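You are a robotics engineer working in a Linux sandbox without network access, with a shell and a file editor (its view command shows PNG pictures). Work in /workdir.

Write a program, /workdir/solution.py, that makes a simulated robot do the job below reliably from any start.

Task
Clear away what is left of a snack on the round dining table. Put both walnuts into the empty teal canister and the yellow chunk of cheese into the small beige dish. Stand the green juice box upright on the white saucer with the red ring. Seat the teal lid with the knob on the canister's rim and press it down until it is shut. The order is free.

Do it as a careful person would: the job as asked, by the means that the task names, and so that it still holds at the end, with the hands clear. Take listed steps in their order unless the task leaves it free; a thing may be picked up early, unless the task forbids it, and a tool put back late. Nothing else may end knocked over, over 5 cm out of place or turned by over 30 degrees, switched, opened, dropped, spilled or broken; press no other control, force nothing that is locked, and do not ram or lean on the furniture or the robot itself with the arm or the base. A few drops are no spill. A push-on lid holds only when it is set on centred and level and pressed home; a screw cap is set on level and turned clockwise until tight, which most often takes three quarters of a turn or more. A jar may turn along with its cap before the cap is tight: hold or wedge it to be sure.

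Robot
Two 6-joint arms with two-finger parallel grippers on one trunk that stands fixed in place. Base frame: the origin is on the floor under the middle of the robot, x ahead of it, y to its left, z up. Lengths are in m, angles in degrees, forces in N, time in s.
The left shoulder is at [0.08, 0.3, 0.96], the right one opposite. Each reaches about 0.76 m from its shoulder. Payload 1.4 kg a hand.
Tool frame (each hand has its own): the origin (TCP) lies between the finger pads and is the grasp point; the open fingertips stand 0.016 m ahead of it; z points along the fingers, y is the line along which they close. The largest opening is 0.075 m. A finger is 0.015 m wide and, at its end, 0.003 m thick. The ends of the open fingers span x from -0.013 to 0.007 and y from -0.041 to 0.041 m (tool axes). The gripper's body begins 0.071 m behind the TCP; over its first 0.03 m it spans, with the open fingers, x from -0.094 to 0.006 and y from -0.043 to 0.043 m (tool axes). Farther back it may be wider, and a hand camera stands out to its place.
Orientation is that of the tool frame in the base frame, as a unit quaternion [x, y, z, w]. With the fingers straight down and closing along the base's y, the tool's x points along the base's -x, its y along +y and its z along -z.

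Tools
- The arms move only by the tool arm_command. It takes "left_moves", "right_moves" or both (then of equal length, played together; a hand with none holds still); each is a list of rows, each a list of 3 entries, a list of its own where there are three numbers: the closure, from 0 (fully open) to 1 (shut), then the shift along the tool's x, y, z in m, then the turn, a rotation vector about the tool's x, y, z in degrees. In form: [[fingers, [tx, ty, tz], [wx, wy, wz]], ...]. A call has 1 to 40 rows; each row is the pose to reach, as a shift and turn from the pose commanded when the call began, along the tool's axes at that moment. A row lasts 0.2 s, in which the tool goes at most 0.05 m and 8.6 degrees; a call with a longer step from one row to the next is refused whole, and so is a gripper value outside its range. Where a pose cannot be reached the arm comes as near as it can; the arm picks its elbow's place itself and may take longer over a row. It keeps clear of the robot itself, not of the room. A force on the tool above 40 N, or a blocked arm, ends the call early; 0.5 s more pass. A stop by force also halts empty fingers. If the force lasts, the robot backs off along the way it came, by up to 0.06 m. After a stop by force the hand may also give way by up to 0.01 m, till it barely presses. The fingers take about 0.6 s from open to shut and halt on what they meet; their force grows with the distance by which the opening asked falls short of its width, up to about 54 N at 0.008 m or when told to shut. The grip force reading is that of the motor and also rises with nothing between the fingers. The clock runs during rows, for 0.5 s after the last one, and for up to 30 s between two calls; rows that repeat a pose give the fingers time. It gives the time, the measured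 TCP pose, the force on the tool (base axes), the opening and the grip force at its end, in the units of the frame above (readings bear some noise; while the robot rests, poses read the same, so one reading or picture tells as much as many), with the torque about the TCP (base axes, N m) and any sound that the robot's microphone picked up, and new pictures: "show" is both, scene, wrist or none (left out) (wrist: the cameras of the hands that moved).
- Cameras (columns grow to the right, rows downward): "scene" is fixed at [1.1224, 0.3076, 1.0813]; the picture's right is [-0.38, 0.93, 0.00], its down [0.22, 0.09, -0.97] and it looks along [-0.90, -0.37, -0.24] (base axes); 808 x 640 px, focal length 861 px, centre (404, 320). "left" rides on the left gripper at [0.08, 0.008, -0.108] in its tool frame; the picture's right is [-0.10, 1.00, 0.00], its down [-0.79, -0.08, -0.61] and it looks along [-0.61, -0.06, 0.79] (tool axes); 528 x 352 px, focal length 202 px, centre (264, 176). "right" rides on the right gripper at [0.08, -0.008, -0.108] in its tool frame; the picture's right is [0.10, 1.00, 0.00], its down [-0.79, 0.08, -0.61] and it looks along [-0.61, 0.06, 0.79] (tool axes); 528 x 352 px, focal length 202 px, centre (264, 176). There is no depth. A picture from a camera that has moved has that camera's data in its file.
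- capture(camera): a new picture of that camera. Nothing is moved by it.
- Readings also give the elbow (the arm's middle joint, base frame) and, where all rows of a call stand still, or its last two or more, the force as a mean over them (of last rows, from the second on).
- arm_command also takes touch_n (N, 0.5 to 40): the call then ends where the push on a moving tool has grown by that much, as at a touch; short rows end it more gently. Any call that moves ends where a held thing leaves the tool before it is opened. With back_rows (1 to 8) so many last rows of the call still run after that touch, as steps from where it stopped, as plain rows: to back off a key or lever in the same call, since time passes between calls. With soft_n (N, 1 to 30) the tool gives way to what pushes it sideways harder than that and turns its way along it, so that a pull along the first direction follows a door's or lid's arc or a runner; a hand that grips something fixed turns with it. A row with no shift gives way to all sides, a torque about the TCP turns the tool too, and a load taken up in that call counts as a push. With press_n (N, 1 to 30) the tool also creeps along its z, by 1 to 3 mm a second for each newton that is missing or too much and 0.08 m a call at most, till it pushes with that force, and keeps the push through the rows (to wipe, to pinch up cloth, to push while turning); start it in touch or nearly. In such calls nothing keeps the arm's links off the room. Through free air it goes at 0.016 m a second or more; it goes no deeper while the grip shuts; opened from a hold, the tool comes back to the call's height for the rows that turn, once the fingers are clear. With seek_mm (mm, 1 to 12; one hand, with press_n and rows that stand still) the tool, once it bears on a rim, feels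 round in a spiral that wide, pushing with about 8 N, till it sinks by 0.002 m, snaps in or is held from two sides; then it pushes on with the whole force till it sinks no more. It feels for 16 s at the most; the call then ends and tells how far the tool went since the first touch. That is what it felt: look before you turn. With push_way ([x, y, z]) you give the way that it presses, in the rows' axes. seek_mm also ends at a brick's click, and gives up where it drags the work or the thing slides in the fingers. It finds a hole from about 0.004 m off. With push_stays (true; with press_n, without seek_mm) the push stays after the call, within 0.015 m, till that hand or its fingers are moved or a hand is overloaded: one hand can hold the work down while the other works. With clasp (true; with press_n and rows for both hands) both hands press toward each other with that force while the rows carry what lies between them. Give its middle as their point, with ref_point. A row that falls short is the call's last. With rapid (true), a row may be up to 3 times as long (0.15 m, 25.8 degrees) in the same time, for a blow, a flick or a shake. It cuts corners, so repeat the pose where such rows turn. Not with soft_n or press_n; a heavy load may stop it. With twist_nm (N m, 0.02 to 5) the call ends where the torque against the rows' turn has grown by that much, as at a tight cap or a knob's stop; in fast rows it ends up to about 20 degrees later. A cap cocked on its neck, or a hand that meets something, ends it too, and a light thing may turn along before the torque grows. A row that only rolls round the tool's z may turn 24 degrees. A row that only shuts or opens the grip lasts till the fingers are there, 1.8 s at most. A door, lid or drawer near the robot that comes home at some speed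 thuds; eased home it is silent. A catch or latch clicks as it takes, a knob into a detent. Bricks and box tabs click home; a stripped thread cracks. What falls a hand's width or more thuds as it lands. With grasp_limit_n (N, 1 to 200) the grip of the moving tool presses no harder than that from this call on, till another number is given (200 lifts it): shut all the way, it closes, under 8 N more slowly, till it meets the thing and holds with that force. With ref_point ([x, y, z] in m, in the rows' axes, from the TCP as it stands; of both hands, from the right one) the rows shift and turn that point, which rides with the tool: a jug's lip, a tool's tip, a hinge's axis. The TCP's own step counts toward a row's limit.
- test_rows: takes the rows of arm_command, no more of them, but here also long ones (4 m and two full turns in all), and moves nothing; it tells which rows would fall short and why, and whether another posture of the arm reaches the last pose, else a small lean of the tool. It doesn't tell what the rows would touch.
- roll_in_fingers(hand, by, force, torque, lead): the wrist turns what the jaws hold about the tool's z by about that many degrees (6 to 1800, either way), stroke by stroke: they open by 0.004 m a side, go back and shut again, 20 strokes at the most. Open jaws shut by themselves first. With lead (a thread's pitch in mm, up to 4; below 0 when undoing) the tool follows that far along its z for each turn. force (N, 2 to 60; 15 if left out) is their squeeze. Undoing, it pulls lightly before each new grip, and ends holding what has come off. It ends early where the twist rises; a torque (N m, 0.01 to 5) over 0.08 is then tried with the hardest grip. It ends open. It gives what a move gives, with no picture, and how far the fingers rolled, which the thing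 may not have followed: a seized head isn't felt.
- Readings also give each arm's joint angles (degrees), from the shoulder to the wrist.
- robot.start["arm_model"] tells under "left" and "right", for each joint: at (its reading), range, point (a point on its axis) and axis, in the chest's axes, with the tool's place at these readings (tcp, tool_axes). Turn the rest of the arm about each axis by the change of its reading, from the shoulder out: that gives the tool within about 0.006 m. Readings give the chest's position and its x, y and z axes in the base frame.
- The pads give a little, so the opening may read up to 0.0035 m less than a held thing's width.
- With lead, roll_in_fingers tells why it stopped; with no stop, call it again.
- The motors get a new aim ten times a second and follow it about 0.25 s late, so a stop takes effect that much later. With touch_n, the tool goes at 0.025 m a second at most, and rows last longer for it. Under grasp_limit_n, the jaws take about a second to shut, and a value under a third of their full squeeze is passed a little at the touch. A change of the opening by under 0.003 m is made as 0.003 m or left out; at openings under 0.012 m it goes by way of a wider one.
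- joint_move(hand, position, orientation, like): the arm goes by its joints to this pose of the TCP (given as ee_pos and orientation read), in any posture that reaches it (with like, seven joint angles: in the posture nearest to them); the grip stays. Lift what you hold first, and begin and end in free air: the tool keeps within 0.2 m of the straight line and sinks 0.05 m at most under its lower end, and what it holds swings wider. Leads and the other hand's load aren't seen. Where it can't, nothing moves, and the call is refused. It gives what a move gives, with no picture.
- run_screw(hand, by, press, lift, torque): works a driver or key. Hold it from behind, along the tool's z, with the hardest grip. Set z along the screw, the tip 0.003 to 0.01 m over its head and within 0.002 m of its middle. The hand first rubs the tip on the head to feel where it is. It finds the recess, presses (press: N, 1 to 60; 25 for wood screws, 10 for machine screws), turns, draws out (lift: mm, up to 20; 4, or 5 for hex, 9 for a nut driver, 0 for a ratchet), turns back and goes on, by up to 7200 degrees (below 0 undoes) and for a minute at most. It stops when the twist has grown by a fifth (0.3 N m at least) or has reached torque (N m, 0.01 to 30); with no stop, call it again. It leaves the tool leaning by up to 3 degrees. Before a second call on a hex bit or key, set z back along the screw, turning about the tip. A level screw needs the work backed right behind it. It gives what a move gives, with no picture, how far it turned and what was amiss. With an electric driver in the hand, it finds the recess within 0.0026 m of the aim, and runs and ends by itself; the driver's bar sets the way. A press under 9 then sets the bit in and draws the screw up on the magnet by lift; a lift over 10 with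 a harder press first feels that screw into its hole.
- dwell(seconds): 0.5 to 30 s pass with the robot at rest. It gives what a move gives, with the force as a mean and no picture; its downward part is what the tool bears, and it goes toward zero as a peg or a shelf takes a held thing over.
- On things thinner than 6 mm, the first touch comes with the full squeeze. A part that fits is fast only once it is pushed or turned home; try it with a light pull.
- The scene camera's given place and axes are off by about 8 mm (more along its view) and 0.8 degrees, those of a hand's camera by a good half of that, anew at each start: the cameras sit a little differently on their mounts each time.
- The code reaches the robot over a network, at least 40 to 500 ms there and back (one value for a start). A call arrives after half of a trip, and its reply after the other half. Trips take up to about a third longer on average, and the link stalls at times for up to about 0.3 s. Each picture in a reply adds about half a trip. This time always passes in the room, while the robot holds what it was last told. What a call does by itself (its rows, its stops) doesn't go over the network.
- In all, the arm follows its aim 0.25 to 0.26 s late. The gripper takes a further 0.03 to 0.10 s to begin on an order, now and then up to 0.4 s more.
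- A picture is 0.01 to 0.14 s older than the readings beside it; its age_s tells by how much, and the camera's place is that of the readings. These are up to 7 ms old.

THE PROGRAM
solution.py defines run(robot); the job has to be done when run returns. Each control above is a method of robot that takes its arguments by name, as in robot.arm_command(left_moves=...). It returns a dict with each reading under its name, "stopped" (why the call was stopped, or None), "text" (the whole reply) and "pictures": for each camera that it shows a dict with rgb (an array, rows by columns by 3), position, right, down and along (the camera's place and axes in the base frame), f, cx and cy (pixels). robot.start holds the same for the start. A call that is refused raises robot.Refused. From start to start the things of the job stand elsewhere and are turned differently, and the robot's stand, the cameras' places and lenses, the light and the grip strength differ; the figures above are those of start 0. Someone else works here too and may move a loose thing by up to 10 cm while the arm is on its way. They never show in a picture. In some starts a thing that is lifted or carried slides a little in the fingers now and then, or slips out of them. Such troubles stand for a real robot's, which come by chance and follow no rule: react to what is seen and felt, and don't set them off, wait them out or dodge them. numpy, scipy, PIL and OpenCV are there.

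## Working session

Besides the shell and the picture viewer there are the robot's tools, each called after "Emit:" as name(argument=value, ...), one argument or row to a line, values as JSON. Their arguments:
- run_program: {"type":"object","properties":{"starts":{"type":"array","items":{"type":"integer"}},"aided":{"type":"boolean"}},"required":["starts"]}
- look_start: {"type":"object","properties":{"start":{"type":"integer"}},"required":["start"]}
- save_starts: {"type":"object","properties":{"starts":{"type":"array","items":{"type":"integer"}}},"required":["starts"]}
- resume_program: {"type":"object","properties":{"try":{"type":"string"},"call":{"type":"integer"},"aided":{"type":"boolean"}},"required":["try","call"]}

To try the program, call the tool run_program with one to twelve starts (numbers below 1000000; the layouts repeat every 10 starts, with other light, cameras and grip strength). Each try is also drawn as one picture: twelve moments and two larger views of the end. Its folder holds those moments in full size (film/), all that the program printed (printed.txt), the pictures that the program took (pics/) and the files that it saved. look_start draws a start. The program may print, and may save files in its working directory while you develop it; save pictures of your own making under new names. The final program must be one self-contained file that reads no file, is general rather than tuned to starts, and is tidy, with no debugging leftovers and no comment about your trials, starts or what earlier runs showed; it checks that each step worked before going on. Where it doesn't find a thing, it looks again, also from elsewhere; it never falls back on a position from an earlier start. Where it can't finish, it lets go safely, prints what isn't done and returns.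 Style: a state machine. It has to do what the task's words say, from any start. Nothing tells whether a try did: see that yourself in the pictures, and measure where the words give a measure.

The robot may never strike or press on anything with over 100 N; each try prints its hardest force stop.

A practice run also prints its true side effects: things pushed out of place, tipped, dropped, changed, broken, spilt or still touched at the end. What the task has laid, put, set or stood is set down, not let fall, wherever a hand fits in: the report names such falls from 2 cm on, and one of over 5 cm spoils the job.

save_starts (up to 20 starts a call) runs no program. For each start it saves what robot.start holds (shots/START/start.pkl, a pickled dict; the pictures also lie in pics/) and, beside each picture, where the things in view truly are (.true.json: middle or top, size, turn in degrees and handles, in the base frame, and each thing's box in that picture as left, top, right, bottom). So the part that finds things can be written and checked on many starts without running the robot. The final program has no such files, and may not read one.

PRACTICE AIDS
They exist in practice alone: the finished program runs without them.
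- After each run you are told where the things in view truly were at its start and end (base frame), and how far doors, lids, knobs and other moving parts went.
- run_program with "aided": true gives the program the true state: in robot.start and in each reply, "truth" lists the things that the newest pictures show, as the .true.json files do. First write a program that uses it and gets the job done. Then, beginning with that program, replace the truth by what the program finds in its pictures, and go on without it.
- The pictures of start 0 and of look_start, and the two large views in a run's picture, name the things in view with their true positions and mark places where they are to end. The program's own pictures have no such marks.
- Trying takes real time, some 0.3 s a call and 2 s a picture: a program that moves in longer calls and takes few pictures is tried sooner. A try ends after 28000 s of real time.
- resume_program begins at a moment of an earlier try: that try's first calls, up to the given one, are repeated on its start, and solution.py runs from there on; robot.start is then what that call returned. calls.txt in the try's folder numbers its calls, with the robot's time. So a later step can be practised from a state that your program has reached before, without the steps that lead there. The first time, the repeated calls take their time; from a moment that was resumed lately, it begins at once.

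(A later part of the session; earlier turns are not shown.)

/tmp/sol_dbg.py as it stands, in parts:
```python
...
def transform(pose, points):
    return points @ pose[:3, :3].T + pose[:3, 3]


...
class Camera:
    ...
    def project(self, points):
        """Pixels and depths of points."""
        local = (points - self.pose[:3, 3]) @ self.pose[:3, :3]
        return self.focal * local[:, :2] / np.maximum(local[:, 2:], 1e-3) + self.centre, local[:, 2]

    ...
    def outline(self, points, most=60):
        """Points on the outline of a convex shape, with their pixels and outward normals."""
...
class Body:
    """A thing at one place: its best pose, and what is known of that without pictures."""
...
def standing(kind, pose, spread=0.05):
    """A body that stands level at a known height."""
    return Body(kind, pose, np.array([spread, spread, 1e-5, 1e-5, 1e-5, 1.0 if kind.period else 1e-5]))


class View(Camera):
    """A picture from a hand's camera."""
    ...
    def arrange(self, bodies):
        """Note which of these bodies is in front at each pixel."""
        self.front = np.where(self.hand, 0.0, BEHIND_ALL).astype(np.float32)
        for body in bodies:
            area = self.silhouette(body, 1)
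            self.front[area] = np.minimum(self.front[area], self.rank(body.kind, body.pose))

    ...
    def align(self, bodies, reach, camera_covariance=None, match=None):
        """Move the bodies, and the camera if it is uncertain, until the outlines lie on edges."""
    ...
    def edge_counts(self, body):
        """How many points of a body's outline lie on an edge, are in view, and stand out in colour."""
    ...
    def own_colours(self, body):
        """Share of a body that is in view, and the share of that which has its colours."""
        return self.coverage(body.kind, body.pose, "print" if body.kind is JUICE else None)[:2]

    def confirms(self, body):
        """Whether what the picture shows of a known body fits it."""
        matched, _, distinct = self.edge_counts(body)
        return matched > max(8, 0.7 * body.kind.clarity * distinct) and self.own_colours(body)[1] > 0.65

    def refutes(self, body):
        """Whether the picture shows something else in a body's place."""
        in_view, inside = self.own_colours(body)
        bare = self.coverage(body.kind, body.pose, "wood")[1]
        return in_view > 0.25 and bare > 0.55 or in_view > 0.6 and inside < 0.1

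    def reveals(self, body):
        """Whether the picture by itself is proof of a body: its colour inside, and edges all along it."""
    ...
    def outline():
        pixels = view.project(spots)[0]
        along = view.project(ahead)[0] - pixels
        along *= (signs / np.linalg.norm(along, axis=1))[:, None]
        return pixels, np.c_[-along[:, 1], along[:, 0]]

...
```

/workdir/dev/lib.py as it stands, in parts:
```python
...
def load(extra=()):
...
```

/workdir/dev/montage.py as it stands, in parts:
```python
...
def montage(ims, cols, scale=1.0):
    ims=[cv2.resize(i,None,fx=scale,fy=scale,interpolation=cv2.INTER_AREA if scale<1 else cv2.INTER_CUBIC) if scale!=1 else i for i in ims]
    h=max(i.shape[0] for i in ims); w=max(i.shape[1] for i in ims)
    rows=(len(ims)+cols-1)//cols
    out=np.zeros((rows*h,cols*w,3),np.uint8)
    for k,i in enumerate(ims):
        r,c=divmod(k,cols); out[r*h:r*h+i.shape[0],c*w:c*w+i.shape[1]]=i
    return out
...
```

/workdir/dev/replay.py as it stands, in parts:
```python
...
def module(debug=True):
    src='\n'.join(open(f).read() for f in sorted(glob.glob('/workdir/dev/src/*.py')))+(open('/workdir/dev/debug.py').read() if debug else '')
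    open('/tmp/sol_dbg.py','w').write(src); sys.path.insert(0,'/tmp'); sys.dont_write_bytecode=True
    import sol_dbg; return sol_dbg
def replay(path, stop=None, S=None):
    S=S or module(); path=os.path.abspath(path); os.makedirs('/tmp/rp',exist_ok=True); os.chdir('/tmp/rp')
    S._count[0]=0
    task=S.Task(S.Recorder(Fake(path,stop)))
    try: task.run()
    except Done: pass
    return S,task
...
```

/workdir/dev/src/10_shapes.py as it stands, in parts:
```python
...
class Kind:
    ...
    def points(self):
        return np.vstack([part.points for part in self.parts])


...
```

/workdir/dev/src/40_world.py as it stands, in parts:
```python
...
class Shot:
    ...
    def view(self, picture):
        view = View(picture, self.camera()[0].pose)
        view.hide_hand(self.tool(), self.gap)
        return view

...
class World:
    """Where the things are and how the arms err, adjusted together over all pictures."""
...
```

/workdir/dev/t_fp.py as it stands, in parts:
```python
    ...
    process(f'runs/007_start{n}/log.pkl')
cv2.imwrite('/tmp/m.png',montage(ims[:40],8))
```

```bash
cd /workdir/dev; cat src/60_task.py; cat build.sh debug.py
```

```text
# ----------------------------------------------------------- state machine

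# Places from which the left hand views the table (x, y, z, yaw, tilt); mirrored for the right one.
OUTLOOKS = ((0.33, 0.38, 0.98, -40, 5), (0.27, 0.30, 0.98, 0, 0), (0.30, 0.12, 0.98, -45, 0),
            (0.30, 0.10, 0.98, 5, 8), (0.38, 0.16, 0.96, -65, 10), (0.42, 0.14, 0.97, -15, 12),
            (0.44, 0.24, 0.97, 15, 15))
PARKING = (0.26, 0.48, 1.0, 40, 6)
OVER_ALL = TABLE_Z + CANISTER.height + 0.025
SLIDES = np.arange(-0.005, 0.036, 0.005)
PRESSES = (6, 12, 18, 24, 30)
MOST_TRIES = 6
MOST_SETBACKS = 4
MOST_SURVEYS = 2
MOST_STEPS = 200


class State(Enum):
    CALIBRATE = auto()
    SURVEY = auto()
    CHOOSE = auto()
    APPROACH = auto()
    GRASP = auto()
    CARRY = auto()
    SET_DOWN = auto()
    PRESS = auto()
    CHECK = auto()
    RECOVER = auto()
    FINISH = auto()


def station(arm, place):
    x, y, z, yaw, tilt = place
    return tool_pose([x, arm.sign * y, z], arm.sign * np.radians(yaw), np.radians(tilt))


class Task:
    def __init__(self, robot):
        self.robot = robot
        self.arms = [Arm(robot, side) for side in ("left", "right")]
        self.world = World(self.arms)
        self.planner = Planner(self.world)
        self.plan = self.load = self.destination = self.place = self.placed = None
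        self.walnuts_in = 0
        self.lid_shut = False
        self.tries = dict.fromkeys(DESTINATIONS, 0)
        self.surveys = self.setbacks = 0
        self.generator = np.random.default_rng(0)

    def run(self):
        state = State.CALIBRATE
        for _ in range(MOST_STEPS):
            try:
                state = getattr(self, state.name.lower())()
            except Stopped as reason:
                print(f"{state.name}: {reason}")
                state = State.RECOVER
            if state is State.FINISH:
                break
        self.finish()

    # Looking and moving

    def load_of(self, arm):
        return self.load if self.load and arm is self.plan.arm else None

    def look(self, arm):
        """Take a picture into the world model; return the things that it shows."""
        shot, picture = arm.photograph()
        view = shot.view(picture)
        if self.load_of(arm):
            view.hide_load(self.fit_load(view, shot.tool()))
        seen = self.world.observe(shot, view)
        arm.wobble = shot.wobble.copy()
        return seen

    def fit_load(self, view, tool):
        """Find how the held thing now sits in the fingers; it may have slid down or turned."""
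        kind, pose = self.load.kind, tool @ self.load.grip
        spread = np.array([0.01, 0.002, 0.01, 0.03, 0.25, 0.05] if kind is LID else [0.003] * 3 + [0.03] * 3)
        before = Body(kind, pose, spread)
        trials = [Body(kind, shifted(pose, -UP * slide), spread, tool[:3, :3]) for slide in SLIDES]
        for trial in trials:
            view.align([trial], 11 if kind is LID else 4)
        after = max(trials, key=view.agreement)
        if view.confirms(after) and view.agreement(after) > 1.2 * max(view.agreement(before), 0) + 4:
            self.load.grip = inverse(tool) @ after.pose
            return after
        return before

    def travel(self, arm, goal):
        """Move clear of all things to a pose."""
        load = self.load_of(arm)
        waypoints = self.planner.route(arm, arm.tool, arm.angles, goal, arm.gap, load)
        if waypoints is None:
            raise Stopped("no clear route")
        arm.follow([pose for a, b in pairwise(waypoints) for pose in line(a, b, 0.025 if load else 0.04)])

    def rise(self, arm, height):
        """Bring the tool up to a height, drawing it back where it would not reach."""
        start = arm.tool
        inward = (arm.chain.pivots[0] - start[:3, 3]) * [1, 1, 0]
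        for back in (0.0, 0.3, 0.7):
            goal = shifted(start, (UP + back * inward / np.linalg.norm(inward)) * max(height - start[2, 3], 0.0))
            angles = arm.solve(goal)
            if angles is not None and arm.chain.room(angles) > 0:
                break
        arm.follow(line(start, goal, 0.012))

    def viewpoints(self, arm, place):
        """Groups of poses, above all things, from which a place is in sight past the fingers and the load."""
        load, tool = self.load_of(arm), arm.tool
        bearing = np.arctan2(*(place - arm.chain.pivots[0])[1::-1])
        height = OVER_ALL + (tool[2, 3] - (tool @ load.grip)[2, 3] if load else 0.035)

        def aimed(rotation, sight):
            camera, sight = rotation @ arm.mount[:3, 3], rotation @ sight
            return make_pose(place - camera - sight * (place[2] - height - camera[2]) / sight[2], rotation)

        for yaw, side in ((0, 0.55), (0, -0.55), (0.6, 0.55), (-0.6, -0.55)) if load else ((0, 0), (0.9, 0), (-0.9, 0)):
            rotations = ([turn(UP * (bearing + yaw - yaw_of(tool))) @ tool[:3, :3]] if load
                         else [tool_pose(place, bearing + yaw, tilt)[:3, :3] for tilt in TILTS[1:6]])
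            yield [aimed(rotation, [-ahead, side, 1]) for ahead in (0.4, 0.7) for rotation in rotations]

    def seek(self, arm, kind, place):
        """Look for a thing round a place from a few sides; return whether one was seen."""
        for group in self.viewpoints(arm, place * [1, 1, 0] + UP * (TABLE_Z + kind.height / 2)):
            for view in group:
                if self.planner.route(arm, arm.tool, arm.angles, view, arm.gap, self.load_of(arm)):
                    self.travel(arm, view)
                    if any(body.kind is kind and flat_distance(body.pose, make_pose(place)) < 0.14
                           for body in self.look(arm)):
                        return True
                    break
        return False

    def visit(self, arm, place):
        """Bring an empty hand to a place high over the table."""
        goal = station(arm, place)
        if np.linalg.norm(step_between(arm.tool, goal)[:3]) < 0.02:
            return
        if self.world.table is None:
            arm.jump(arm.solve(goal, arm.chain.guess(goal)))
        else:
            self.travel(arm, goal)

    def other(self, arm):
        return self.arms[arm is self.arms[0]]

    # What is left to do

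    def is_placed(self, body):
        return any(bearer.kind is DESTINATIONS[body.kind] for bearer in self.world.bearers(body))

    def undone(self):
        done = {WALNUT: self.walnuts_in >= 2, LID: self.lid_shut,
                **{kind: any(map(self.is_placed, self.world.best(kind))) for kind in (CHEESE, JUICE)}}
        return [kind for kind in DESTINATIONS if not done[kind]]

    # States

    def calibrate(self):
        """View the table with both hands; find the cameras, the arms' errors and the things."""
        for arm in self.arms:
            arm.slide(UP * 0.08, 0.03)
        self.visit(self.arms[1], PARKING)
        photographs = []
        for arm in self.arms:
            own = []
            for place in OUTLOOKS:
                self.visit(arm, place)
                own.append(arm.photograph())
            self.visit(arm, PARKING)
            arm.mount, arm.mount_information = locate_camera([picture for _, picture in own], arm.mount)
            photographs += own
        self.world.begin(photographs)
        return State.CHOOSE

    def survey(self):
        """Look again from several places, a little different each time, until what was missing is found."""
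        self.surveys += 1
        searching = bool(self.world.missing())
        for arm in self.arms:
            self.visit(self.other(arm), PARKING)
            arm.set_fingers(FULL_GAP)
            for place in OUTLOOKS:
                self.visit(arm, place + self.generator.uniform(-1, 1, 5) * [0.015, 0.03, 0.005, 15, 0])
                self.look(arm)
                if searching and not self.world.missing():
                    self.surveys = 0
                    return State.CHOOSE
        return State.CHOOSE

    def choose(self):
        """Pick the job that is easiest now. The lid waits until the rest is done or given up."""
        if self.world.missing() and self.surveys < MOST_SURVEYS:
            return State.SURVEY
        kinds = [kind for kind in self.undone() if self.tries[kind] < MOST_TRIES * (2 if kind is WALNUT else 1)
                 and self.world.one(DESTINATIONS[kind])]
        for group in ([kind for kind in kinds if kind is not LID], [kind for kind in kinds if kind is LID]):
            jobs = [(thing, self.world.one(DESTINATIONS[kind])) for kind in group for thing in self.world.best(kind)]
            for method in (self.planner.plan, self.planner.plan_by_stopover):
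                plans = [plan for job in jobs if (plan := method(*job))]
                if plans:
                    self.plan, self.setbacks = min(plans, key=lambda plan: plan.cost), 0
                    return State.APPROACH
            if jobs and self.surveys < MOST_SURVEYS:
                return State.SURVEY
        return State.FINISH

    def approach(self):
        """Hover over the thing and see whether all is still as planned."""
        arm, thing, pick = self.plan.arm, self.plan.thing, self.plan.pick
        planned = thing.pose.copy()
        self.visit(self.other(arm), PARKING)
        arm.set_fingers(pick.gap)
        self.travel(arm, pick.hover)
        if thing not in self.look(arm):
            print(f"The {thing.kind.name} is not where it was")
            if (thing in self.world.things or self.world.missing()) and not self.seek(arm, thing.kind, planned[:3, 3]):
                self.world.forget(thing)
            return State.CHOOSE
        change = step_between(planned, thing.pose)
        turned = thing.kind is not WALNUT and abs(wrapped(change[5], np.pi)) > 0.08
        obstacles = self.planner.others(thing, *self.world.bearers(thing))
        if (np.linalg.norm(change[:2]) > 0.008 or turned
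                or not self.planner.approach(arm, pick.hover, grip_pose(thing, pick.goal), pick.gap, obstacles)):
            return State.CHOOSE
        return State.GRASP

    def grasp(self):
        """Go down round the thing, look once more, shut the fingers and lift it."""
        arm, thing, pick = self.plan.arm, self.plan.thing, self.plan.pick
        self.tries[thing.kind] += 1
        goal = grip_pose(thing, pick.goal)
        arm.follow(line(arm.tool, shifted(goal, UP * 0.002), 0.012))
        self.look(arm)
        if thing not in self.world.things or flat_distance(goal, grip_pose(thing, goal)) > 0.008:
            raise Stopped(f"the {thing.kind.name} has moved")
        arm.settle(grip_pose(thing, goal), 0.002)
        grip = inverse(arm.tool) @ thing.pose
        grip[1, 3] = 0.0
        arm.set_fingers(0.0, thing.kind.squeeze, 3)
        if abs(arm.gap - self.plan.width) > 0.008:
            raise Stopped(f"the fingers did not close on the {thing.kind.name}")
        self.world.forget(thing)
        self.take(Load(thing.kind, grip, arm.gap))
        arm.follow(line(arm.tool, shifted(arm.tool, UP * LIFT), 0.01))
        self.look(arm)
        return State.CARRY

    def take(self, load):
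        self.load = load
        self.world.stock[load.kind] -= 1
        self.plan.arm.chain.payload = (load.kind.mass, transform(load.grip, UP * load.kind.height / 2))

    def drop_record(self):
        """Note that the hand is empty and its load is on the table again."""
        self.world.stock[self.load.kind] += 1
        self.plan.arm.chain.payload = (0.0, np.zeros(3))
        self.load = None

    def is_holding(self):
        return self.load is not None and abs(self.plan.arm.gap - self.load.width) < 0.008

    def carry(self):
        """Bring the load over its destination and see whether that is still there."""
        arm = self.plan.arm
        if not self.is_holding():
            raise Stopped(f"the {self.load.kind.name} has slipped out")
        self.destination = self.plan.stopover or self.world.one(DESTINATIONS[self.load.kind])
        self.place = self.destination and self.planner.placing(arm, self.load, self.destination)
        if not self.place:
            if self.plan.stopover and self.setbacks > MOST_SETBACKS:
                return State.FINISH
            self.choose_stopover()
            raise Stopped("no way to the destination")
        planned = self.destination.pose.copy()
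        self.travel(arm, self.place.hover)
        if self.destination not in self.look(arm) and not self.plan.stopover:
            if self.destination in self.world.things or self.world.missing():
                self.seek(arm, self.destination.kind, planned[:3, 3])
            raise Stopped(f"the {self.destination.kind.name} is not where it was")
        if flat_distance(planned, self.destination.pose) > 0.008:
            raise Stopped(f"the {self.destination.kind.name} has moved")
        return State.SET_DOWN

    def choose_stopover(self):
        arm = self.plan.arm
        held = Body(self.load.kind, arm.tool @ self.load.grip, None)
        self.plan.stopover = next((spot for spot in self.planner.free_places(held, self.plan.thing.pose[:3, 3])[:30]
                                   if self.planner.placing(arm, self.load, spot)), None)

    def release_pose(self):
        """Where the tool has to be, as load and destination were last seen."""
        poses = self.planner.release_poses(self.load, self.destination)
        return min((goal for _, goal, _ in poses), key=lambda goal: np.linalg.norm(step_between(goal, self.place.goal)))

    def set_down(self):
        """Line the load up just over its destination, lower it and let go."""
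        arm, above = self.plan.arm, self.place.hover[2, 3] - self.place.goal[2, 3] - 0.008
        for _ in range(2 if self.load.kind is LID else 1):
            arm.follow(line(arm.tool, shifted(self.release_pose(), UP * above), 0.01))
            self.look(arm)
        if not self.is_holding():
            raise Stopped(f"the {self.load.kind.name} has slipped out")
        if not (self.plan.stopover or self.destination in self.world.things):
            raise Stopped(f"the {self.destination.kind.name} is not where it was")
        goal = self.release_pose()
        arm.settle(shifted(goal, UP * above), 0.001 if self.load.kind is LID else 0.0025)
        if self.load.kind is LID and not self.plan.stopover:
            return State.PRESS
        arm.follow(line(arm.tool, goal, 0.008))
        if arm.tool[2, 3] > goal[2, 3] + 0.002 and arm.force[2] < 4:
            arm.follow([goal])
        self.let_go()
        return State.CHECK

    def let_go(self):
        """Open the fingers a little and take the hand up off the thing."""
        arm, load = self.plan.arm, self.load
        pose = arm.tool @ load.grip
        pose = shifted(on_table(*pose[:2, 3], yaw_of(pose)), UP * (self.destination.kind.floor or LID_SEAT))
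        self.placed = Body(load.kind, pose, np.array([0.01, 0.01, 0.002, 0.05, 0.05, 0.3]), support=ESTABLISHED)
        arm.set_fingers(load.width + 0.012, rows=2)
        self.drop_record()
        if load.kind is WALNUT and not self.plan.stopover:
            self.walnuts_in += 1
            self.world.stock[WALNUT] -= 1
            self.placed = None
        else:
            self.world.things.append(self.placed)
        top = TABLE_Z + self.destination.kind.height
        self.rise(arm, max(top, self.placed.pose[2, 3] + load.kind.height if self.placed else 0.0) + 0.035)

    def press(self):
        """Lower the lid onto the rim and press it straight down, harder and harder until it snaps shut."""
        arm, goal = self.plan.arm, self.release_pose()
        arm.heard = ""
        arm.follow(line(arm.tool, goal, 0.005))
        for force in PRESSES:
            snapped = "snap" in arm.heard
            arm.follow([goal] * 4, force)
            print("pressed", force, arm.force, step_between(goal, arm.tool) * [1e3, 1e3, 1e3, 57, 57, 57])
            if snapped and force >= PRESSES[1]:
                break
        arm.follow([goal] * 5)
        if "snap" not in arm.heard or arm.tool[2, 3] > goal[2, 3] + 0.005:
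            raise Stopped("the lid has not shut")
        self.let_go()
        self.lid_shut = True
        return State.CHECK

    def check(self):
        """See that the thing is where it was put."""
        arm, placed = self.plan.arm, self.placed
        seen = self.look(arm)
        if placed and placed not in seen and not self.seek(arm, placed.kind, placed.pose[:3, 3]):
            self.world.forget(placed)
        return State.CHOOSE

    def recover(self):
        """Get clear after a move that failed, and go on from what the hand then holds."""
        self.setbacks += 1
        if self.plan is None:
            return State.FINISH
        arm = self.plan.arm
        if self.is_holding():
            arm.slide(UP * 0.01)
            if self.setbacks > MOST_SETBACKS and not self.plan.stopover:
                self.choose_stopover()
            return State.CARRY
        lost = self.load
        if lost:
            self.drop_record()
        arm.set_fingers(max(arm.gap, self.plan.pick.gap))
        arm.slide(UP * 0.03)
        self.look(arm)
        if lost and lost.kind in self.world.missing():
            self.seek(arm, lost.kind, arm.tool[:3, 3])
        return State.CHOOSE

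    def finish(self):
        for arm in self.arms:
            self.visit(arm, PARKING)
        for kind in self.undone():
            print(f"Not done: the {kind.name}")


def run(robot):
    Task(robot).run()
#!/bin/sh
# build.sh [dbg]: concatenate the source into solution.py
cd /workdir
cat dev/src/*.py > solution.py
[ "$1" = dbg ] && cat dev/debug.py >> solution.py
python -c "compile(open('solution.py').read(),'solution.py','exec')"


# ======================= development wrapper (not part of the program)
import pickle, time, traceback
np.set_printoptions(precision=1, suppress=True, linewidth=200)
_NAMES={'walnut':'walnut','canister':'canister','cheese':'cheese chunk','dish':'nut dish','juice box':'juice box','saucer':'saucer','lid':'lid','doily':'starched lace doily'}
class Recorder:
    def __init__(self, robot):
        self._robot, self.start, self.Refused, self.log, self.truth = robot, robot.start, robot.Refused, [], None
        self.known = [dict(t) for t in robot.start.get('truth') or [] if t['size'][0]>.029]; self.held = None
    def __getattr__(self, name):
        def call(**kw):
            try: r = getattr(self._robot, name)(**kw)
            except self.Refused as e:
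                self.log.append((name, kw, str(e))); print('   REFUSED', name, e); raise
            keep = dict(r); keep['pictures'] = {k: dict(v, rgb=cv2.imencode('.png', v['rgb'])[1]) for k, v in (r.get('pictures') or {}).items()}
            self.log.append((name, kw, keep))
            if r.get('truth'): self.truth = r['truth']
            if r.get('stopped'): print('   stopped', len(self.log), r['stopped'])
            extra = [l for l in r['text'].split('\n') if not l.startswith(('time_s','left_','right_','chest')) and 'joints allow' not in l] if name != 'capture' else []
            if any(extra): print('   text', len(self.log), extra)
            return r
        return call
def _draw(view, bodies, shot, held=None):
    im = np.ascontiguousarray(np.clip(view.rgb,0,255).astype(np.uint8)[...,::-1]); im = cv2.resize(im,None,fx=2,fy=2,interpolation=cv2.INTER_CUBIC)
    pt = lambda u: tuple(np.round((np.clip(u,-999,999)+0.5)*2-0.5).astype(int).tolist())
    for b in bodies + ([held] if held else []):
        for p in b.kind.parts:
            for u in view.outline(transform(b.pose,p.points),120)[1]:
                cv2.circle(im, pt(u), 1, (255,0,0) if b is held else (0,0,255) if b in shot.sightings else (255,0,255), -1)
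    return im
def _report(bodies, truth):
    out = []
    for b in bodies:
        c = [t for t in truth or [] if t['name']==_NAMES.get(b.kind.name) and t['size'][0]>0.029]
        if not c: out.append(f'{b.kind.name}@{b.pose[0,3]:.3f},{b.pose[1,3]:.3f}' + (f',{np.degrees(yaw_of(b.pose)):.0f}°' if b.kind.period else '')); continue
        mid = transform(b.pose, UP*b.kind.height/2)
        t = min(c, key=lambda t: np.linalg.norm(np.array(t['centre'][:2])-mid[:2])); d = (mid-t['centre'])*1e3
        out.append(f"{b.kind.name}({d[0]:.1f},{d[1]:.1f}" + (f",{np.degrees(wrapped(yaw_of(b.pose)-np.radians(t['yaw']),np.pi)):.0f}°" if b.kind.period else '') + ')')
    return ' '.join(out)
def _wrap_state(name):
    old = getattr(Task, name)
    def new(self):
        t = time.process_time(); n = len(self.robot.log)
        print(f'== {name} (call {n})')
        r = old(self)
        if name == 'calibrate': print('  ', _report(self.world.things, self.robot.start.get('truth')))
        if name == 'choose' and r is State.APPROACH:
            p = self.plan; print(f'   {p.thing.kind.name} {p.thing.pose[:2,3]*100} {p.arm.side} yaw {np.degrees(yaw_of(p.pick.goal)):.0f} tilt {180-np.degrees(lean_of(p.pick.goal)):.0f} cost {p.cost:.2f} {time.process_time()-t:.1f}s')
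        return r
    setattr(Task, name, new)
for _s in State: _wrap_state(_s.name.lower())
_observe = World.observe; _count = [0]; _held = [None]; SAVE = [True]
def _obs(self, shot, view, *a):
    seen = _observe(self, shot, view, *a)
    if not a:
        if SAVE[0]: cv2.imwrite(f'o{_count[0]:03d}.jpg', _draw(view, self.things+[self.table], shot, _held[0]), [1, 85])
        if _count[0] >= 2*len(OUTLOOKS): print(f'   o{_count[0]:03d} {shot.arm.side} wob {shot.wobble[:3]*1e3}', _report(seen, shot.arm.robot.truth))
        _count[0] += 1; _held[0] = None
    return seen
World.observe = _obs
_fit = Task.fit_load
def _fit_load(self, view, tool):
    before = self.load.grip; b = _fit(self, view, tool); _held[0] = b; d = step_between(before, self.load.grip)
    print(f'   held {"same" if before is self.load.grip else "fit"} d {d[:3]*1e3} {np.degrees(d[3:])} lean {np.degrees(lean_of(b.pose)):.1f} z {(b.pose[2,3]-TABLE_Z)*1e3:.1f} gap {self.plan.arm.gap*1e3:.1f}', _report([b], self.robot.truth), [(t['foot_top_z'],t['tilt']) for t in self.robot.truth or [] if t['name']==_NAMES.get(b.kind.name) and t['size'][0]>.029])
    return b
Task.fit_load = _fit_load
_follow = Arm.follow
def _fol(self, poses, *a):
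    _follow(self, poses, *a); d = step_between(poses[-1], self.tool)
    print(f'      follow {len(poses)} err {d[:3]*1e3} {np.degrees(np.linalg.norm(d[3:])):.1f}° F {self.force}')
Arm.follow = _fol
def run(robot):
    import contextlib
    r = Recorder(robot)
    with open('dbg.txt', 'w') as f, contextlib.redirect_stdout(f):
        try: Task(r).run()
        except Exception: traceback.print_exc(file=f)
        finally: pickle.dump((r.start, r.log), open('log.pkl', 'wb'))
    print(' | '.join(l.strip()[:90] for l in open('dbg.txt') if not l.startswith((' ', '==', 'pressed')))[:500])
```

```bash
cd /workdir; ls runs; for r in runs/011_start*; do echo $r; grep -A22 "== press" $r/dbg.txt | cut -c1-170 | head -24; done; cat dev/events.py dev/flow.sh
```

```text
002_start0
006_start1
007_start17
007_start26
007_start3
008_start8
009_start13
009_start8
010_start13
010_start20
010_start21
010_start8
011_start22
011_start24
011_start25
011_start27
011_start29
011_start36
runs/011_start22
== press (call 174)
      follow 9 err [ 0.  -0.3 12.4] 1.2° F [ 3.6 -1.6  2.6]
   text 176 ['heard: snap']
      follow 4 err [-0.4 -0.7 -1. ] 0.2° F [ 3.1 -1.5  9. ]
pressed 6 [ 3.1 -1.5  9. ] [-0.4 -0.7 -1.  -0.2  0.1 -0.1]
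      follow 4 err [-0.4  0.3 -2.9] 0.6° F [ 0.4 -0.5 13.6]
pressed 12 [ 0.4 -0.5 13.6] [-0.4  0.3 -2.9  0.1  0.6 -0.2]
   text 178 ['heard: pop']
      follow 5 err [-0.3 -0.8  1.3] 0.4° F [ 1.1 -1.5 -0.9]
   text 179 ['heard: snap']
      follow 5 err [-0.7 -0.3 -0.1] 0.1° F [-7.7  4.7 -2.9]
== check (call 180)
   o046 left wob [ 0.1 -0.   0.3] saucer(-0.3,0.7) doily(-8.0,-0.6) juice box(-4.6,13.1,-10°) cheese(-1.5,-1.2,3°) lid(1.3,-1.5)
== choose (call 182)
== finish (call 182)
      follow 25 err [-0.6  0.6 -1.3] 0.3° F [-1.2 -1.3 -1. ]
runs/011_start24
== press (call 160)
      follow 9 err [ 0.6 -0.5  1.5] 0.4° F [2.8 0.3 3.6]
   text 162 ['heard: snap']
      follow 4 err [ 0.5 -0.5 -0.6] 0.3° F [-1.5  2.2  5.9]
pressed 6 [-1.5  2.2  5.9] [ 0.5 -0.5 -0.6  0.1 -0.2 -0.1]
      follow 4 err [ 0.6  0.5 -1.8] 0.3° F [-0.7 -0.1 13.6]
pressed 12 [-0.7 -0.1 13.6] [ 0.6  0.5 -1.8  0.2  0.2 -0. ]
      follow 5 err [1.2 0.3 0.7] 0.3° F [ 0.5  0.6 -0.3]
      follow 5 err [-0.7 -0.2 -2.5] 0.4° F [ 0.8  0.7 -1.9]
== check (call 166)
   o044 left wob [ 0.1 -0.4 -0.6] saucer(-1.0,0.9) doily@0.681,-0.249 doily@0.913,-0.072 juice box(-1.2,0.9,0°) lid(0.8,0.6)
== choose (call 168)
== finish (call 168)
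      follow 19 err [-0.4  0.7 -1.4] 0.4° F [-1.5 -2.1 -2.3]
runs/011_start25
== press (call 163)
   text 164 ['heard: snap']
      follow 9 err [ 1.3 -0.1  0.6] 0.2° F [ 5.1 -2.3  3.7]
      follow 4 err [ 0.2  0.2 -1.3] 0.2° F [-7.2  3.6  0.8]
pressed 6 [-7.2  3.6  0.8] [ 0.2  0.2 -1.3 -0.  -0.1  0.2]
      follow 4 err [-0.6 -0.1 -2.9] 0.4° F [-1.7  1.9  9.6]
pressed 12 [-1.7  1.9  9.6] [-0.6 -0.1 -2.9  0.   0.4  0. ]
      follow 5 err [0.8 0.1 1.3] 0.2° F [-1.5  0.4 -2.5]
      follow 5 err [0.3 0.1 2.1] 0.3° F [-3.9  1.1 -1.4]
== check (call 169)
   o044 left wob [0.9 0.4 1. ] canister(-8.2,-1.7) saucer(-8.1,-2.0) doily(-13.6,-2.5) juice box(-8.8,-1.6,-2°) doily(216.6,176.9) lid(-7.0,-2.0)
== choose (call 171)
== finish (call 171)
      follow 22 err [ 0.2 -0.4 -1.2] 0.5° F [-1.2 -1.6 -1.4]
runs/011_start27
== press (call 290)
      follow 10 err [1.2 0.4 2.5] 0.4° F [-1.4  0.1  1.9]
   text 292 ['heard: snap']
      follow 4 err [0.6 0.4 0.8] 0.2° F [-0.7 -0.2  9.6]
pressed 6 [-0.7 -0.2  9.6] [ 0.6  0.4  0.8  0.  -0.1  0.1]
      follow 4 err [-0.1  0.6 -0.1] 0.2° F [-5.   2.2 13.8]
pressed 12 [-5.   2.2 13.8] [-0.1  0.6 -0.1  0.1  0.1  0. ]
      follow 5 err [ 1.1 -0.4  1.2] 0.3° F [-3.9 -0.1  0.1]
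      follow 5 err [-0.7 -0.1 -2. ] 0.4° F [ 0.7 -0.2 -2.2]
== check (call 296)
   o079 left wob [0.2 0.4 0. ] doily@0.703,-0.245 lid(19.5,-0.2)
== choose (call 298)
== finish (call 298)
      follow 21 err [-0.4  0.2 -1.1] 0.4° F [ 0.7 -1.7 -1.3]
Not done: the cheese
runs/011_start29
== press (call 172)
      follow 10 err [1.3 0.2 2.7] 0.5° F [ 6.2 -3.7  2.4]
   text 174 ['heard: snap']
      follow 4 err [ 0.2  0.2 -1.3] 0.1° F [-4.9  3.5  6.1]
pressed 6 [-4.9  3.5  6.1] [ 0.2  0.2 -1.3 -0.1  0.1 -0. ]
      follow 4 err [-0.   1.1 -3. ] 0.5° F [-5.6  2.8 10.8]
pressed 12 [-5.6  2.8 10.8] [-0.   1.1 -3.   0.1  0.5  0.1]
   text 176 ['heard: pop']
      follow 5 err [-0.3  0.8  1.2] 0.3° F [-8.9  5.1 -4.5]
      follow 5 err [-1.   0.1  0.6] 0.3° F [-11.    7.   -3.3]
== check (call 178)
   o044 left wob [0.4 0.5 0.4] saucer(-3.1,-1.4) doily(-7.8,2.6) juice box(-2.9,-2.8,-1°) cheese(-4.5,-3.4,-1°) lid(-1.6,-2.6)
== choose (call 180)
== finish (call 180)
      follow 25 err [ 0.2  1.4 -1.7] 0.4° F [-1.9 -3.1 -2.7]
runs/011_start36
== press (call 165)
      follow 10 err [1.3 0.8 2.4] 0.4° F [0.6 0.8 3.4]
   text 167 ['heard: snap']
      follow 4 err [0.2 0.1 0.3] 0.2° F [-2.1  1.7  7. ]
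pressed 6 [-2.1  1.7  7. ] [ 0.2  0.1  0.3 -0.1 -0.1 -0. ]
      follow 4 err [-0.1 -1.  -0.5] 0.3° F [-1.   1.7 14.7]
pressed 12 [-1.   1.7 14.7] [-0.1 -1.  -0.5  0.   0.3  0. ]
      follow 5 err [1.1 0.8 1.9] 0.2° F [ 3.  -1.3  1.4]
      follow 5 err [-0.4  0.1 -1.8] 0.3° F [-0.2  0.  -2.7]
== check (call 171)
   o044 left wob [0.2 0.2 0.1] saucer(-3.2,-1.0) dish(-0.8,-1.8) doily@0.645,-0.210 juice box(-2.4,-4.0,-1°) cheese(-0.2,-1.6,9°) lid(-3.1,-0.2)
== choose (call 173)
== finish (call 173)
      follow 19 err [-0.3  0.1 -1.7] 0.4° F [-1.9 -3.  -1.5]
"""events.py RUN...: true slides in the fingers and moves of things not held, from aided logs"""
import sys, pickle, numpy as np
from scipy.spatial.transform import Rotation as R
np.set_printoptions(precision=0,suppress=True)
def events(path):
    start,log=pickle.load(open(path+'/log.pkl','rb')); out=[]
    known=[dict(t) for t in start.get('truth') or [] if t['size'][0]>.029]; held={}; last=start; recent={}
    for i,(n,k,r) in enumerate(log,1):
        if isinstance(r,str): continue
        if r.get('heard'): out.append(f"{i}:{r['heard']}")
        if r.get('stopped'): out.append(f"{i}:STOP {r['stopped'][:70]}")
        if 'left_ee_pos' in r: last=r
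        T=[t for t in r.get('truth') or [] if t['size'][0]>.029 and 'doily' not in t['name']]
        for t in T:
            o=next((o for o in known if o['name']==t['name'] and o['size']==t['size']),None)
            if o is None: known.append(dict(t)); continue
            c=np.array(t['centre']); hand=None
            for s in ('left','right'):
                loc=R.from_quat(last[s+'_orientation']).inv().apply(c-last[s+'_ee_pos'])
                if last[s+'_grasp_force']>2 and np.linalg.norm(loc)<.075 and abs(loc[1])<.02 and t['name'] in ('walnut','lid','cheese chunk','juice box'): hand=s; break
            if hand:
                recent[id(o)]=i
                if id(o) in held:
                    d=loc-held[id(o)]
                    if np.linalg.norm(d)>.006:
                        w=R.from_quat(last[hand+'_orientation']).apply(d)
                        out.append(f"{i}:SLIDE {t['name']} tool{d*1e3} base{w*1e3} tilt {o['tilt']}->{t['tilt']} gap {last[hand+'_finger_gap']*1e3:.1f} F {last[hand+'_grasp_force']}"); held[id(o)]=loc
                else: held[id(o)]=loc
            else:
                held.pop(id(o),None); d=c-o['centre']
                inside=t['name']=='walnut' and any(q['name']=='canister' and np.linalg.norm(np.subtract(q['centre'],c)[:2])<.05 for q in known)
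                if (np.linalg.norm(d)>.004 or abs(t['tilt']-o['tilt'])>4) and not inside:
                    out.append(f"{i}:{'released' if i-recent.get(id(o),-9)<3 else 'MOVED'} {t['name']} {d*1e3} yaw {o['yaw']:.0f}->{t['yaw']:.0f} tilt {t['tilt']}")
            o.update(t)
    return out
if __name__=='__main__':
    for p in sys.argv[1:]: print(p); print('  '+'\n  '.join(events(p)))
#!/bin/sh
# flow.sh RUN...: one-line state flow of runs
for r in "$@"; do echo "$r"; grep -v "follow\|held \|   o0\|   o1\|pressed\|   text\|   stopped" $r/dbg.txt | tail -n +3 | tr '\n' ' ' | sed -E 's/== //g; s/ +/ /g; s/approach \(call ([0-9]+)\) grasp \(call [0-9]+\) carry \(call [0-9]+\) set_down \(call [0-9]+\)/AGCS@\1/g; s/ \(call ([0-9]+)\)/@\1/g; s/choose@[0-9]+ ([a-z ]+) \[/\1[/g; s/check@[0-9]+/ck/g; s/ cost ([0-9.]+) [0-9.]+s/ c\1/g; s/; the commanded pose is now the measured one//g; s/ yaw / y/g; s/ tilt / t/g' | cut -c1-1800; echo; done
```

```bash
cd /workdir; cat dev/replay.py dev/montage.py; sh dev/flow.sh runs/011_start27; grep -n "o02[0-9]\|o03[0-3]" runs/011_start27/dbg.txt | cut -c1-200
```

```text
"""replay.py RUN [stop]: run the present source (with debug prints) against a recorded log; overlays go to /tmp/rp"""
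import sys, os, pickle, glob, cv2, numpy as np
class Done(BaseException): pass
class Fake:
    class Refused(Exception): pass
    def __init__(self, path, stop=None):
        self.start, self.log = pickle.load(open(path+'/log.pkl','rb')); self.i=0; self.stop=stop
    def __getattr__(self, name):
        def call(**kw):
            while True:
                if self.i>=len(self.log) or self.stop and self.i>=self.stop: raise Done('end')
                n,k,r=self.log[self.i]
                if n==name: break
                if name in('dwell','capture'): self.i+=1; continue      # skip motions that we did not ask for
                if n in ('dwell','capture'):                               # extra motion: stay put
                    return dict(next(r for n,k,r in self.log[self.i::-1] if n!='capture' and isinstance(r,dict)),stopped=None,text='')
                break
            self.i+=1
            if isinstance(r,str): raise self.Refused(r)
            return dict(r,pictures={c:dict(v,rgb=cv2.imdecode(v['rgb'],1)) for c,v in r['pictures'].items()})
        return call
def module(debug=True):
    src='\n'.join(open(f).read() for f in sorted(glob.glob('/workdir/dev/src/*.py')))+(open('/workdir/dev/debug.py').read() if debug else '')
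    open('/tmp/sol_dbg.py','w').write(src); sys.path.insert(0,'/tmp'); sys.dont_write_bytecode=True
    import sol_dbg; return sol_dbg
def replay(path, stop=None, S=None):
    S=S or module(); path=os.path.abspath(path); os.makedirs('/tmp/rp',exist_ok=True); os.chdir('/tmp/rp')
    S._count[0]=0
    task=S.Task(S.Recorder(Fake(path,stop)))
    try: task.run()
    except Done: pass
    return S,task
if __name__=='__main__':
    S,task=replay(sys.argv[1], int(sys.argv[2]) if len(sys.argv)>2 else None)
    print([(b.kind.name,b.support,(b.pose[:2,3]*100).round(1).tolist()) for b in task.world.things])
import sys, cv2, numpy as np
def montage(ims, cols, scale=1.0):
    ims=[cv2.resize(i,None,fx=scale,fy=scale,interpolation=cv2.INTER_AREA if scale<1 else cv2.INTER_CUBIC) if scale!=1 else i for i in ims]
    h=max(i.shape[0] for i in ims); w=max(i.shape[1] for i in ims)
    rows=(len(ims)+cols-1)//cols
    out=np.zeros((rows*h,cols*w,3),np.uint8)
    for k,i in enumerate(ims):
        r,c=divmod(k,cols); out[r*h:r*h+i.shape[0],c*w:c*w+i.shape[1]]=i
    return out
if __name__=='__main__':
    out=sys.argv[1]; cols=int(sys.argv[2]); sc=float(sys.argv[3])
    ims=[]
    for f in sys.argv[4:]:
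        im=cv2.imread(f); cv2.putText(im,'/'.join(f.split('/')[-3:]),(4,14),0,0.45,(0,255,255),1); ims.append(im)
    cv2.imwrite(out,montage(ims,cols,sc))
runs/011_start27
juice box[ 47.4 -30.2] right y10 t18 c2.15 AGCS@46 ck cheese[ 51.1 -41.8] right y37 t18 c2.15 AGCS@71 ck choose@94 survey@94 choose@140 survey@140 walnut[54.1 2. ] left y-35 t25 c2.75 AGCS@185 ck walnut[41.6 10.2] left y-85 t0 c3.65 AGCS@209 ck lid[61.1 24.6] left y-45 t32 c2.22 approach@234 grasp@238 recover@244 lid[61. 24.7] left y-45 t32 c2.24 approach@248 grasp@253 carry@261 recover@262 lid[60.7 24.8] left y-45 t32 c2.30 AGCS@266 press@290 ck choose@298 finish@298 Not done: the cheese 

33:   o020 right wob [ 0.4  0.3 -0.3] canister(18.6,-0.5) saucer(18.9,-2.4) cheese(21.2,-4.8,0°) walnut(18.6,-1.5,-2°) walnut(21.1,-0.9,-18°) dish(19.3,-4.0) doily(14.8,-2.2) juice box(19.8,-0.0,-4°)
36:   o021 right wob [-0.  -0.   0.1] canister(18.7,-0.5) saucer(19.0,-2.3) cheese(21.2,-4.6,0°) walnut(18.8,-1.6,-2°) walnut(21.4,-0.8,-16°) juice box(19.5,-0.1,-3°)
40:   o022 right wob [0.2 0.8 0. ] canister(18.8,-0.5) lid@0.611,0.246 saucer(19.1,-2.4) walnut(18.9,-1.6,-2°) walnut(21.5,-0.8,-11°) dish(19.5,-3.8) doily(14.9,-2.3) juice box(19.3,-0.1,-2°)
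44:   o023 right wob [-0.4 -0.7 -0.3] saucer(18.9,-1.9) dish(19.4,-3.4) juice box(19.3,-0.3,-1°)
48:   o024 right wob [ 0.1 -0.1 -0. ] saucer(18.7,-2.0) juice box(19.4,-0.4,-2°)
52:   o025 right wob [-0.1 -0.7 -0. ] saucer(18.6,-1.8) juice box(19.6,-0.3,-2°) cheese(20.0,-3.8,-0°)
57:   o026 left wob [ 0.5  0.2 -0.7] canister(18.4,-0.1) saucer(18.6,-1.9) walnut(18.4,-1.1,-2°)
59:   o027 left wob [ 0.2  0.  -0.1] canister(18.4,0.3) lid(18.0,0.3) saucer(18.7,-1.4) walnut(18.5,-0.8,-2°) doily@0.703,-0.247 juice box(19.0,-0.8,-1°)
61:   o028 left wob [ 0.6  0.5 -0.1] canister(18.4,0.5) lid(18.1,0.5) saucer(18.9,-1.3) walnut(18.6,-0.6,-2°) walnut(21.2,0.2,4°) juice box(18.9,-1.0,-1°) cheese(20.6,-3.8,-0°)
63:   o029 left wob [-0.8 -0.6  0.1] canister(18.6,0.5) saucer(19.1,-1.2) walnut(18.7,-0.6,-2°) walnut(21.3,0.2,4°) juice box(18.9,-1.1,-0°) cheese(20.8,-3.7,-0°)
65:   o030 left wob [-0.1 -0.4  0.3] canister(18.7,0.4) lid(18.6,0.3) saucer(19.2,-1.2) walnut(18.9,-0.6,-2°) doily@0.703,-0.246 juice box(18.8,-1.3,-0°)
67:   o031 left wob [-0.3 -0.5  0.3] canister(18.7,0.6) lid(18.6,0.5) saucer(19.3,-1.0) walnut(18.9,-0.5,-2°) walnut(21.4,0.2,4°) doily@0.703,-0.246 juice box(18.7,-1.5,0°)
69:   o032 left wob [-0.3 -0.8 -0.3] canister(18.7,0.6) lid(18.5,0.5) walnut(21.3,0.2,3°)
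72:   o033 right wob [ 0.3 -0.3 -0.4] saucer(19.3,-1.1) doily@0.703,-0.246 juice box(18.7,-1.4,0°) cheese(20.9,-3.4,-0°)
```

```bash
cd /workdir; mkdir -p dev/data; cat > dev/dataset.py <<'EOF'
"""dataset.py RUN...: replay and store, for each look, the picture, the final camera pose, the hand mask and the bodies"""
import sys, os, pickle, io, contextlib, cv2, numpy as np
sys.path.insert(0,'/workdir/dev')
import replay as RP
S=RP.module(); S.SAVE[0]=False
old=S.World.observe; rec=[]
def obs(self, shot, view, *a):
    before=[(b.kind.name,b.pose.copy()) for b in self.things]
    seen=old(self,shot,view,*a)
    if not a:
        rec.append(dict(png=cv2.imencode('.png',view.rgb.astype(np.uint8))[1],f=view.focal,c=view.centre,pose=view.pose.copy(),hand=np.packbits(view.hand),
            table=self.table.pose.copy(),before=before,bodies=[(b.kind.name,b.pose.copy(),b in seen) for b in self.things],truth=shot.arm.robot.truth,side=shot.arm.side,n=len(rec)))
    return seen
S.World.observe=obs
for p in [os.path.abspath(p) for p in sys.argv[1:]]:
    rec.clear()
    with contextlib.redirect_stdout(io.StringIO()): RP.replay(p,None,S)
    pickle.dump(rec,open('/workdir/dev/data/'+os.path.basename(p)+'.pkl','wb')); print(p,len(rec),flush=True)
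EOF
export OMP_NUM_THREADS=1; (python dev/dataset.py runs/011_start22 runs/011_start24 runs/011_start25 & python dev/dataset.py runs/011_start27 runs/011_start29 runs/011_start36; wait); du -sh runs dev/data; df -h /workdir | tail -1
```

```text
/workdir/runs/011_start22 47
/workdir/runs/011_start27 80
/workdir/runs/011_start24 45
/workdir/runs/011_start29 45
/workdir/runs/011_start25 45
/workdir/runs/011_start36 45
792M	runs
87M	dev/data
/dev/vda        252G  2.7G   79G   4% /
```

```bash
cd /workdir; cat > dev/ds.py <<'EOF'
import sys, pickle, glob, cv2, numpy as np
sys.path.insert(0,'/workdir/dev')
import replay as RP
S=RP.module(False)
K={k.name:k for k in S.KINDS}
def frames(pattern='*', first=14):
    for f in sorted(glob.glob('/workdir/dev/data/'+pattern+'.pkl')):
        dish=None
        for r in pickle.load(open(f,'rb')):
            if r['n']<first: continue
            v=S.View(dict(rgb=cv2.imdecode(r['png'],1),f=r['f'],cx=r['c'][0]+.5,cy=r['c'][1]+.5),r['pose'])
            v.hand=np.unpackbits(r['hand'])[:v.hand.size].reshape(v.hand.shape)>0
            bodies=[S.standing(K[n],p,.002) for n,p,s in r['bodies']]
            for b,(n,p,s) in zip(bodies,r['bodies']): b.was_seen=s; b.support=5
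            d=[b for b in bodies if b.kind is S.DISH]
            if d: dish=d[0].pose
            elif dish is not None: bodies.append(S.standing(S.DISH,dish,.002)); bodies[-1].was_seen=False; bodies[-1].support=5
            v.arrange(bodies)
            yield f.split('/')[-1][:-4]+':%d'%r['n'],v,bodies,r
def crop(v,b,size=110,text=''):
    px=v.project(S.transform(b.pose,b.kind.points()))[0]; c=px.mean(0); s=max(np.ptp(px,axis=0).max()*1.5,24)
    M=np.array([[size/s,0,size/2-c[0]*size/s],[0,size/s,size/2-c[1]*size/s]])
    im=cv2.warpAffine(v.rgb.astype(np.uint8)[...,::-1],M,(size,size),flags=cv2.INTER_CUBIC)
    for p in b.kind.parts:
        for u in v.outline(S.transform(b.pose,p.points),24)[1]: cv2.circle(im,tuple(np.round(M@np.r_[u,1]).astype(int).tolist()),0,(0,0,255),-1)
    for k,t in enumerate(text.split('\n')): cv2.putText(im,t,(1,9+10*k),0,.32,(0,255,255),1)
    return im
EOF
cat > dev/t_conf.py <<'EOF'
import sys; sys.path.insert(0,'/workdir/dev')
from ds import *
from montage import montage
import collections
tally=collections.defaultdict(lambda:[0,0,0,0]); bad=[]
want=sys.argv[1].split(',')
for name,v,bodies,r in frames(sys.argv[2] if len(sys.argv)>2 else '*'):
    for b in bodies:
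        iv,own=v.own_colours(b)
        if iv<.3: continue
        t=S.Body(b.kind,b.pose,np.minimum(b.spread,[.002]*3+[.1]*3)); v.align([t],4)
        c,f,rv=v.confirms(t),v.refutes(b),v.reveals(t); T=tally[b.kind.name]; T[0]+=1; T[1]+=c; T[2]+=(not c and f); T[3]+=rv
        if not c and b.kind.name in want:
            m,n,d=v.edge_counts(t); bad.append((f,crop(v,t,text=f'{name[9:]} {"REF" if f else ""}\nv{iv:.2f} c{own:.2f}\n{m:.0f}/{d}/{n}')))
print('kind: in view, confirmed, refuted, revealed',dict(tally))
bad.sort(key=lambda e:-e[0]); cv2.imwrite('/tmp/m.png',montage([b for _,b in bad[:40]],8))
EOF
OMP_NUM_THREADS=1 python dev/t_conf.py dish
```

```text
kind: in view, confirmed, refuted, revealed {'juice box': [90, np.int64(89), np.int64(0), 60], 'saucer': [89, np.int64(89), 0, np.int64(59)], 'cheese': [79, np.int64(75), np.int64(0), 60], 'walnut': [140, np.int64(131), np.int64(0), 126], 'doily': [189, np.int64(176), np.int64(0), np.int64(129)], 'canister': [111, np.int64(105), np.int64(0), 62], 'dish': [65, np.int64(44), np.int64(6), 17], 'lid': [92, np.int64(87), np.int64(0), 65]}Traceback (most recent call last):
  File "/workdir/dev/t_conf.py", line 16, in <module>
    bad.sort(key=lambda e:-e[0]); cv2.imwrite('/tmp/m.png',montage([b for _,b in bad[:40]],8))
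    ~~~~~~~~^^^^^^^^^^^^^^^^^^^^
  File "/workdir/dev/t_conf.py", line 16, in <lambda>
    bad.sort(key=lambda e:-e[0]); cv2.imwrite('/tmp/m.png',montage([b for _,b in bad[:40]],8))
                          ^^^^^
TypeError: The numpy boolean negative, the `-` operator, is not supported, use the `~` operator or the logical_not function instead.
```

View /tmp/m.png

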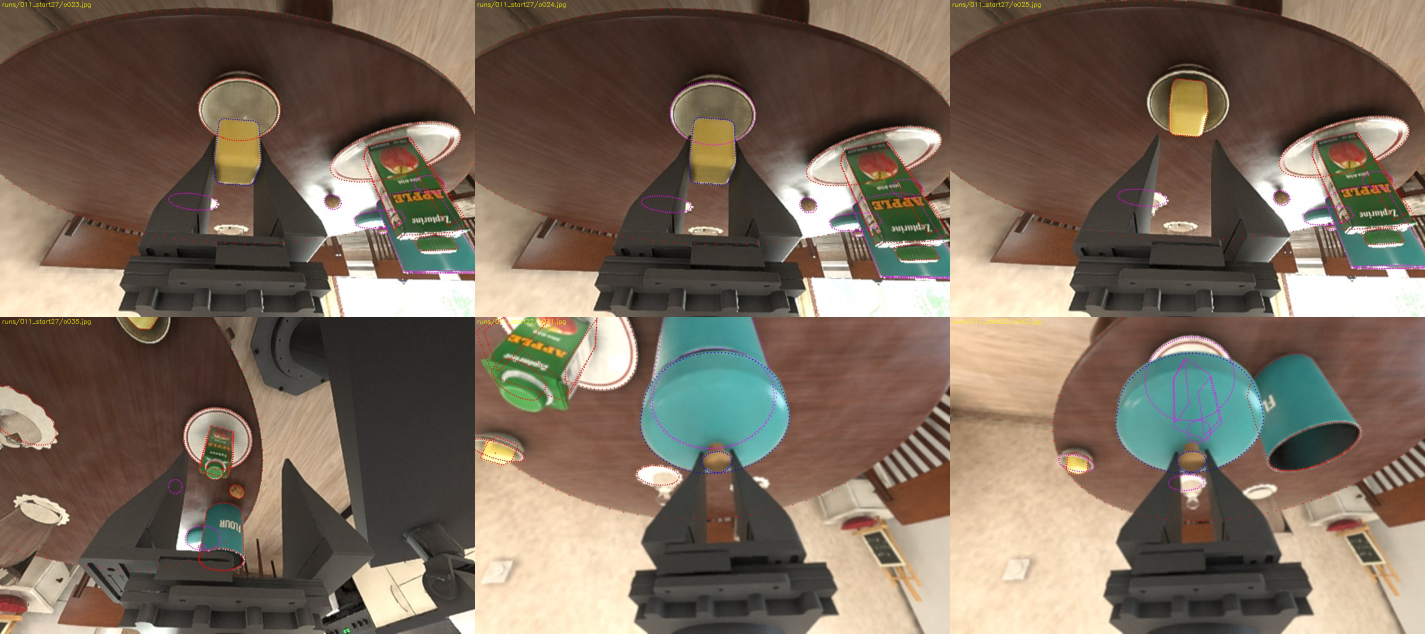

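```bash
cd /workdir; sed -i 's/key=lambda e:-e\[0\]/key=lambda e:-int(e[0])/; s/T\[1\]+=c; T\[2\]+=(not c and f); T\[3\]+=rv/T[1]+=int(c); T[2]+=int(not c and f); T[3]+=int(rv)/' dev/t_conf.py; OMP_NUM_THREADS=1 python dev/t_conf.py dish,canister,cheese,lid,walnut
```

```text
kind: in view, confirmed, refuted, revealed {'juice box': [90, 89, 0, 60], 'saucer': [89, 89, 0, 59], 'cheese': [79, 75, 0, 60], 'walnut': [140, 131, 0, 126], 'doily': [189, 176, 0, 129], 'canister': [111, 105, 0, 62], 'dish': [65, 44, 6, 17], 'lid': [92, 87, 0, 65]}
```

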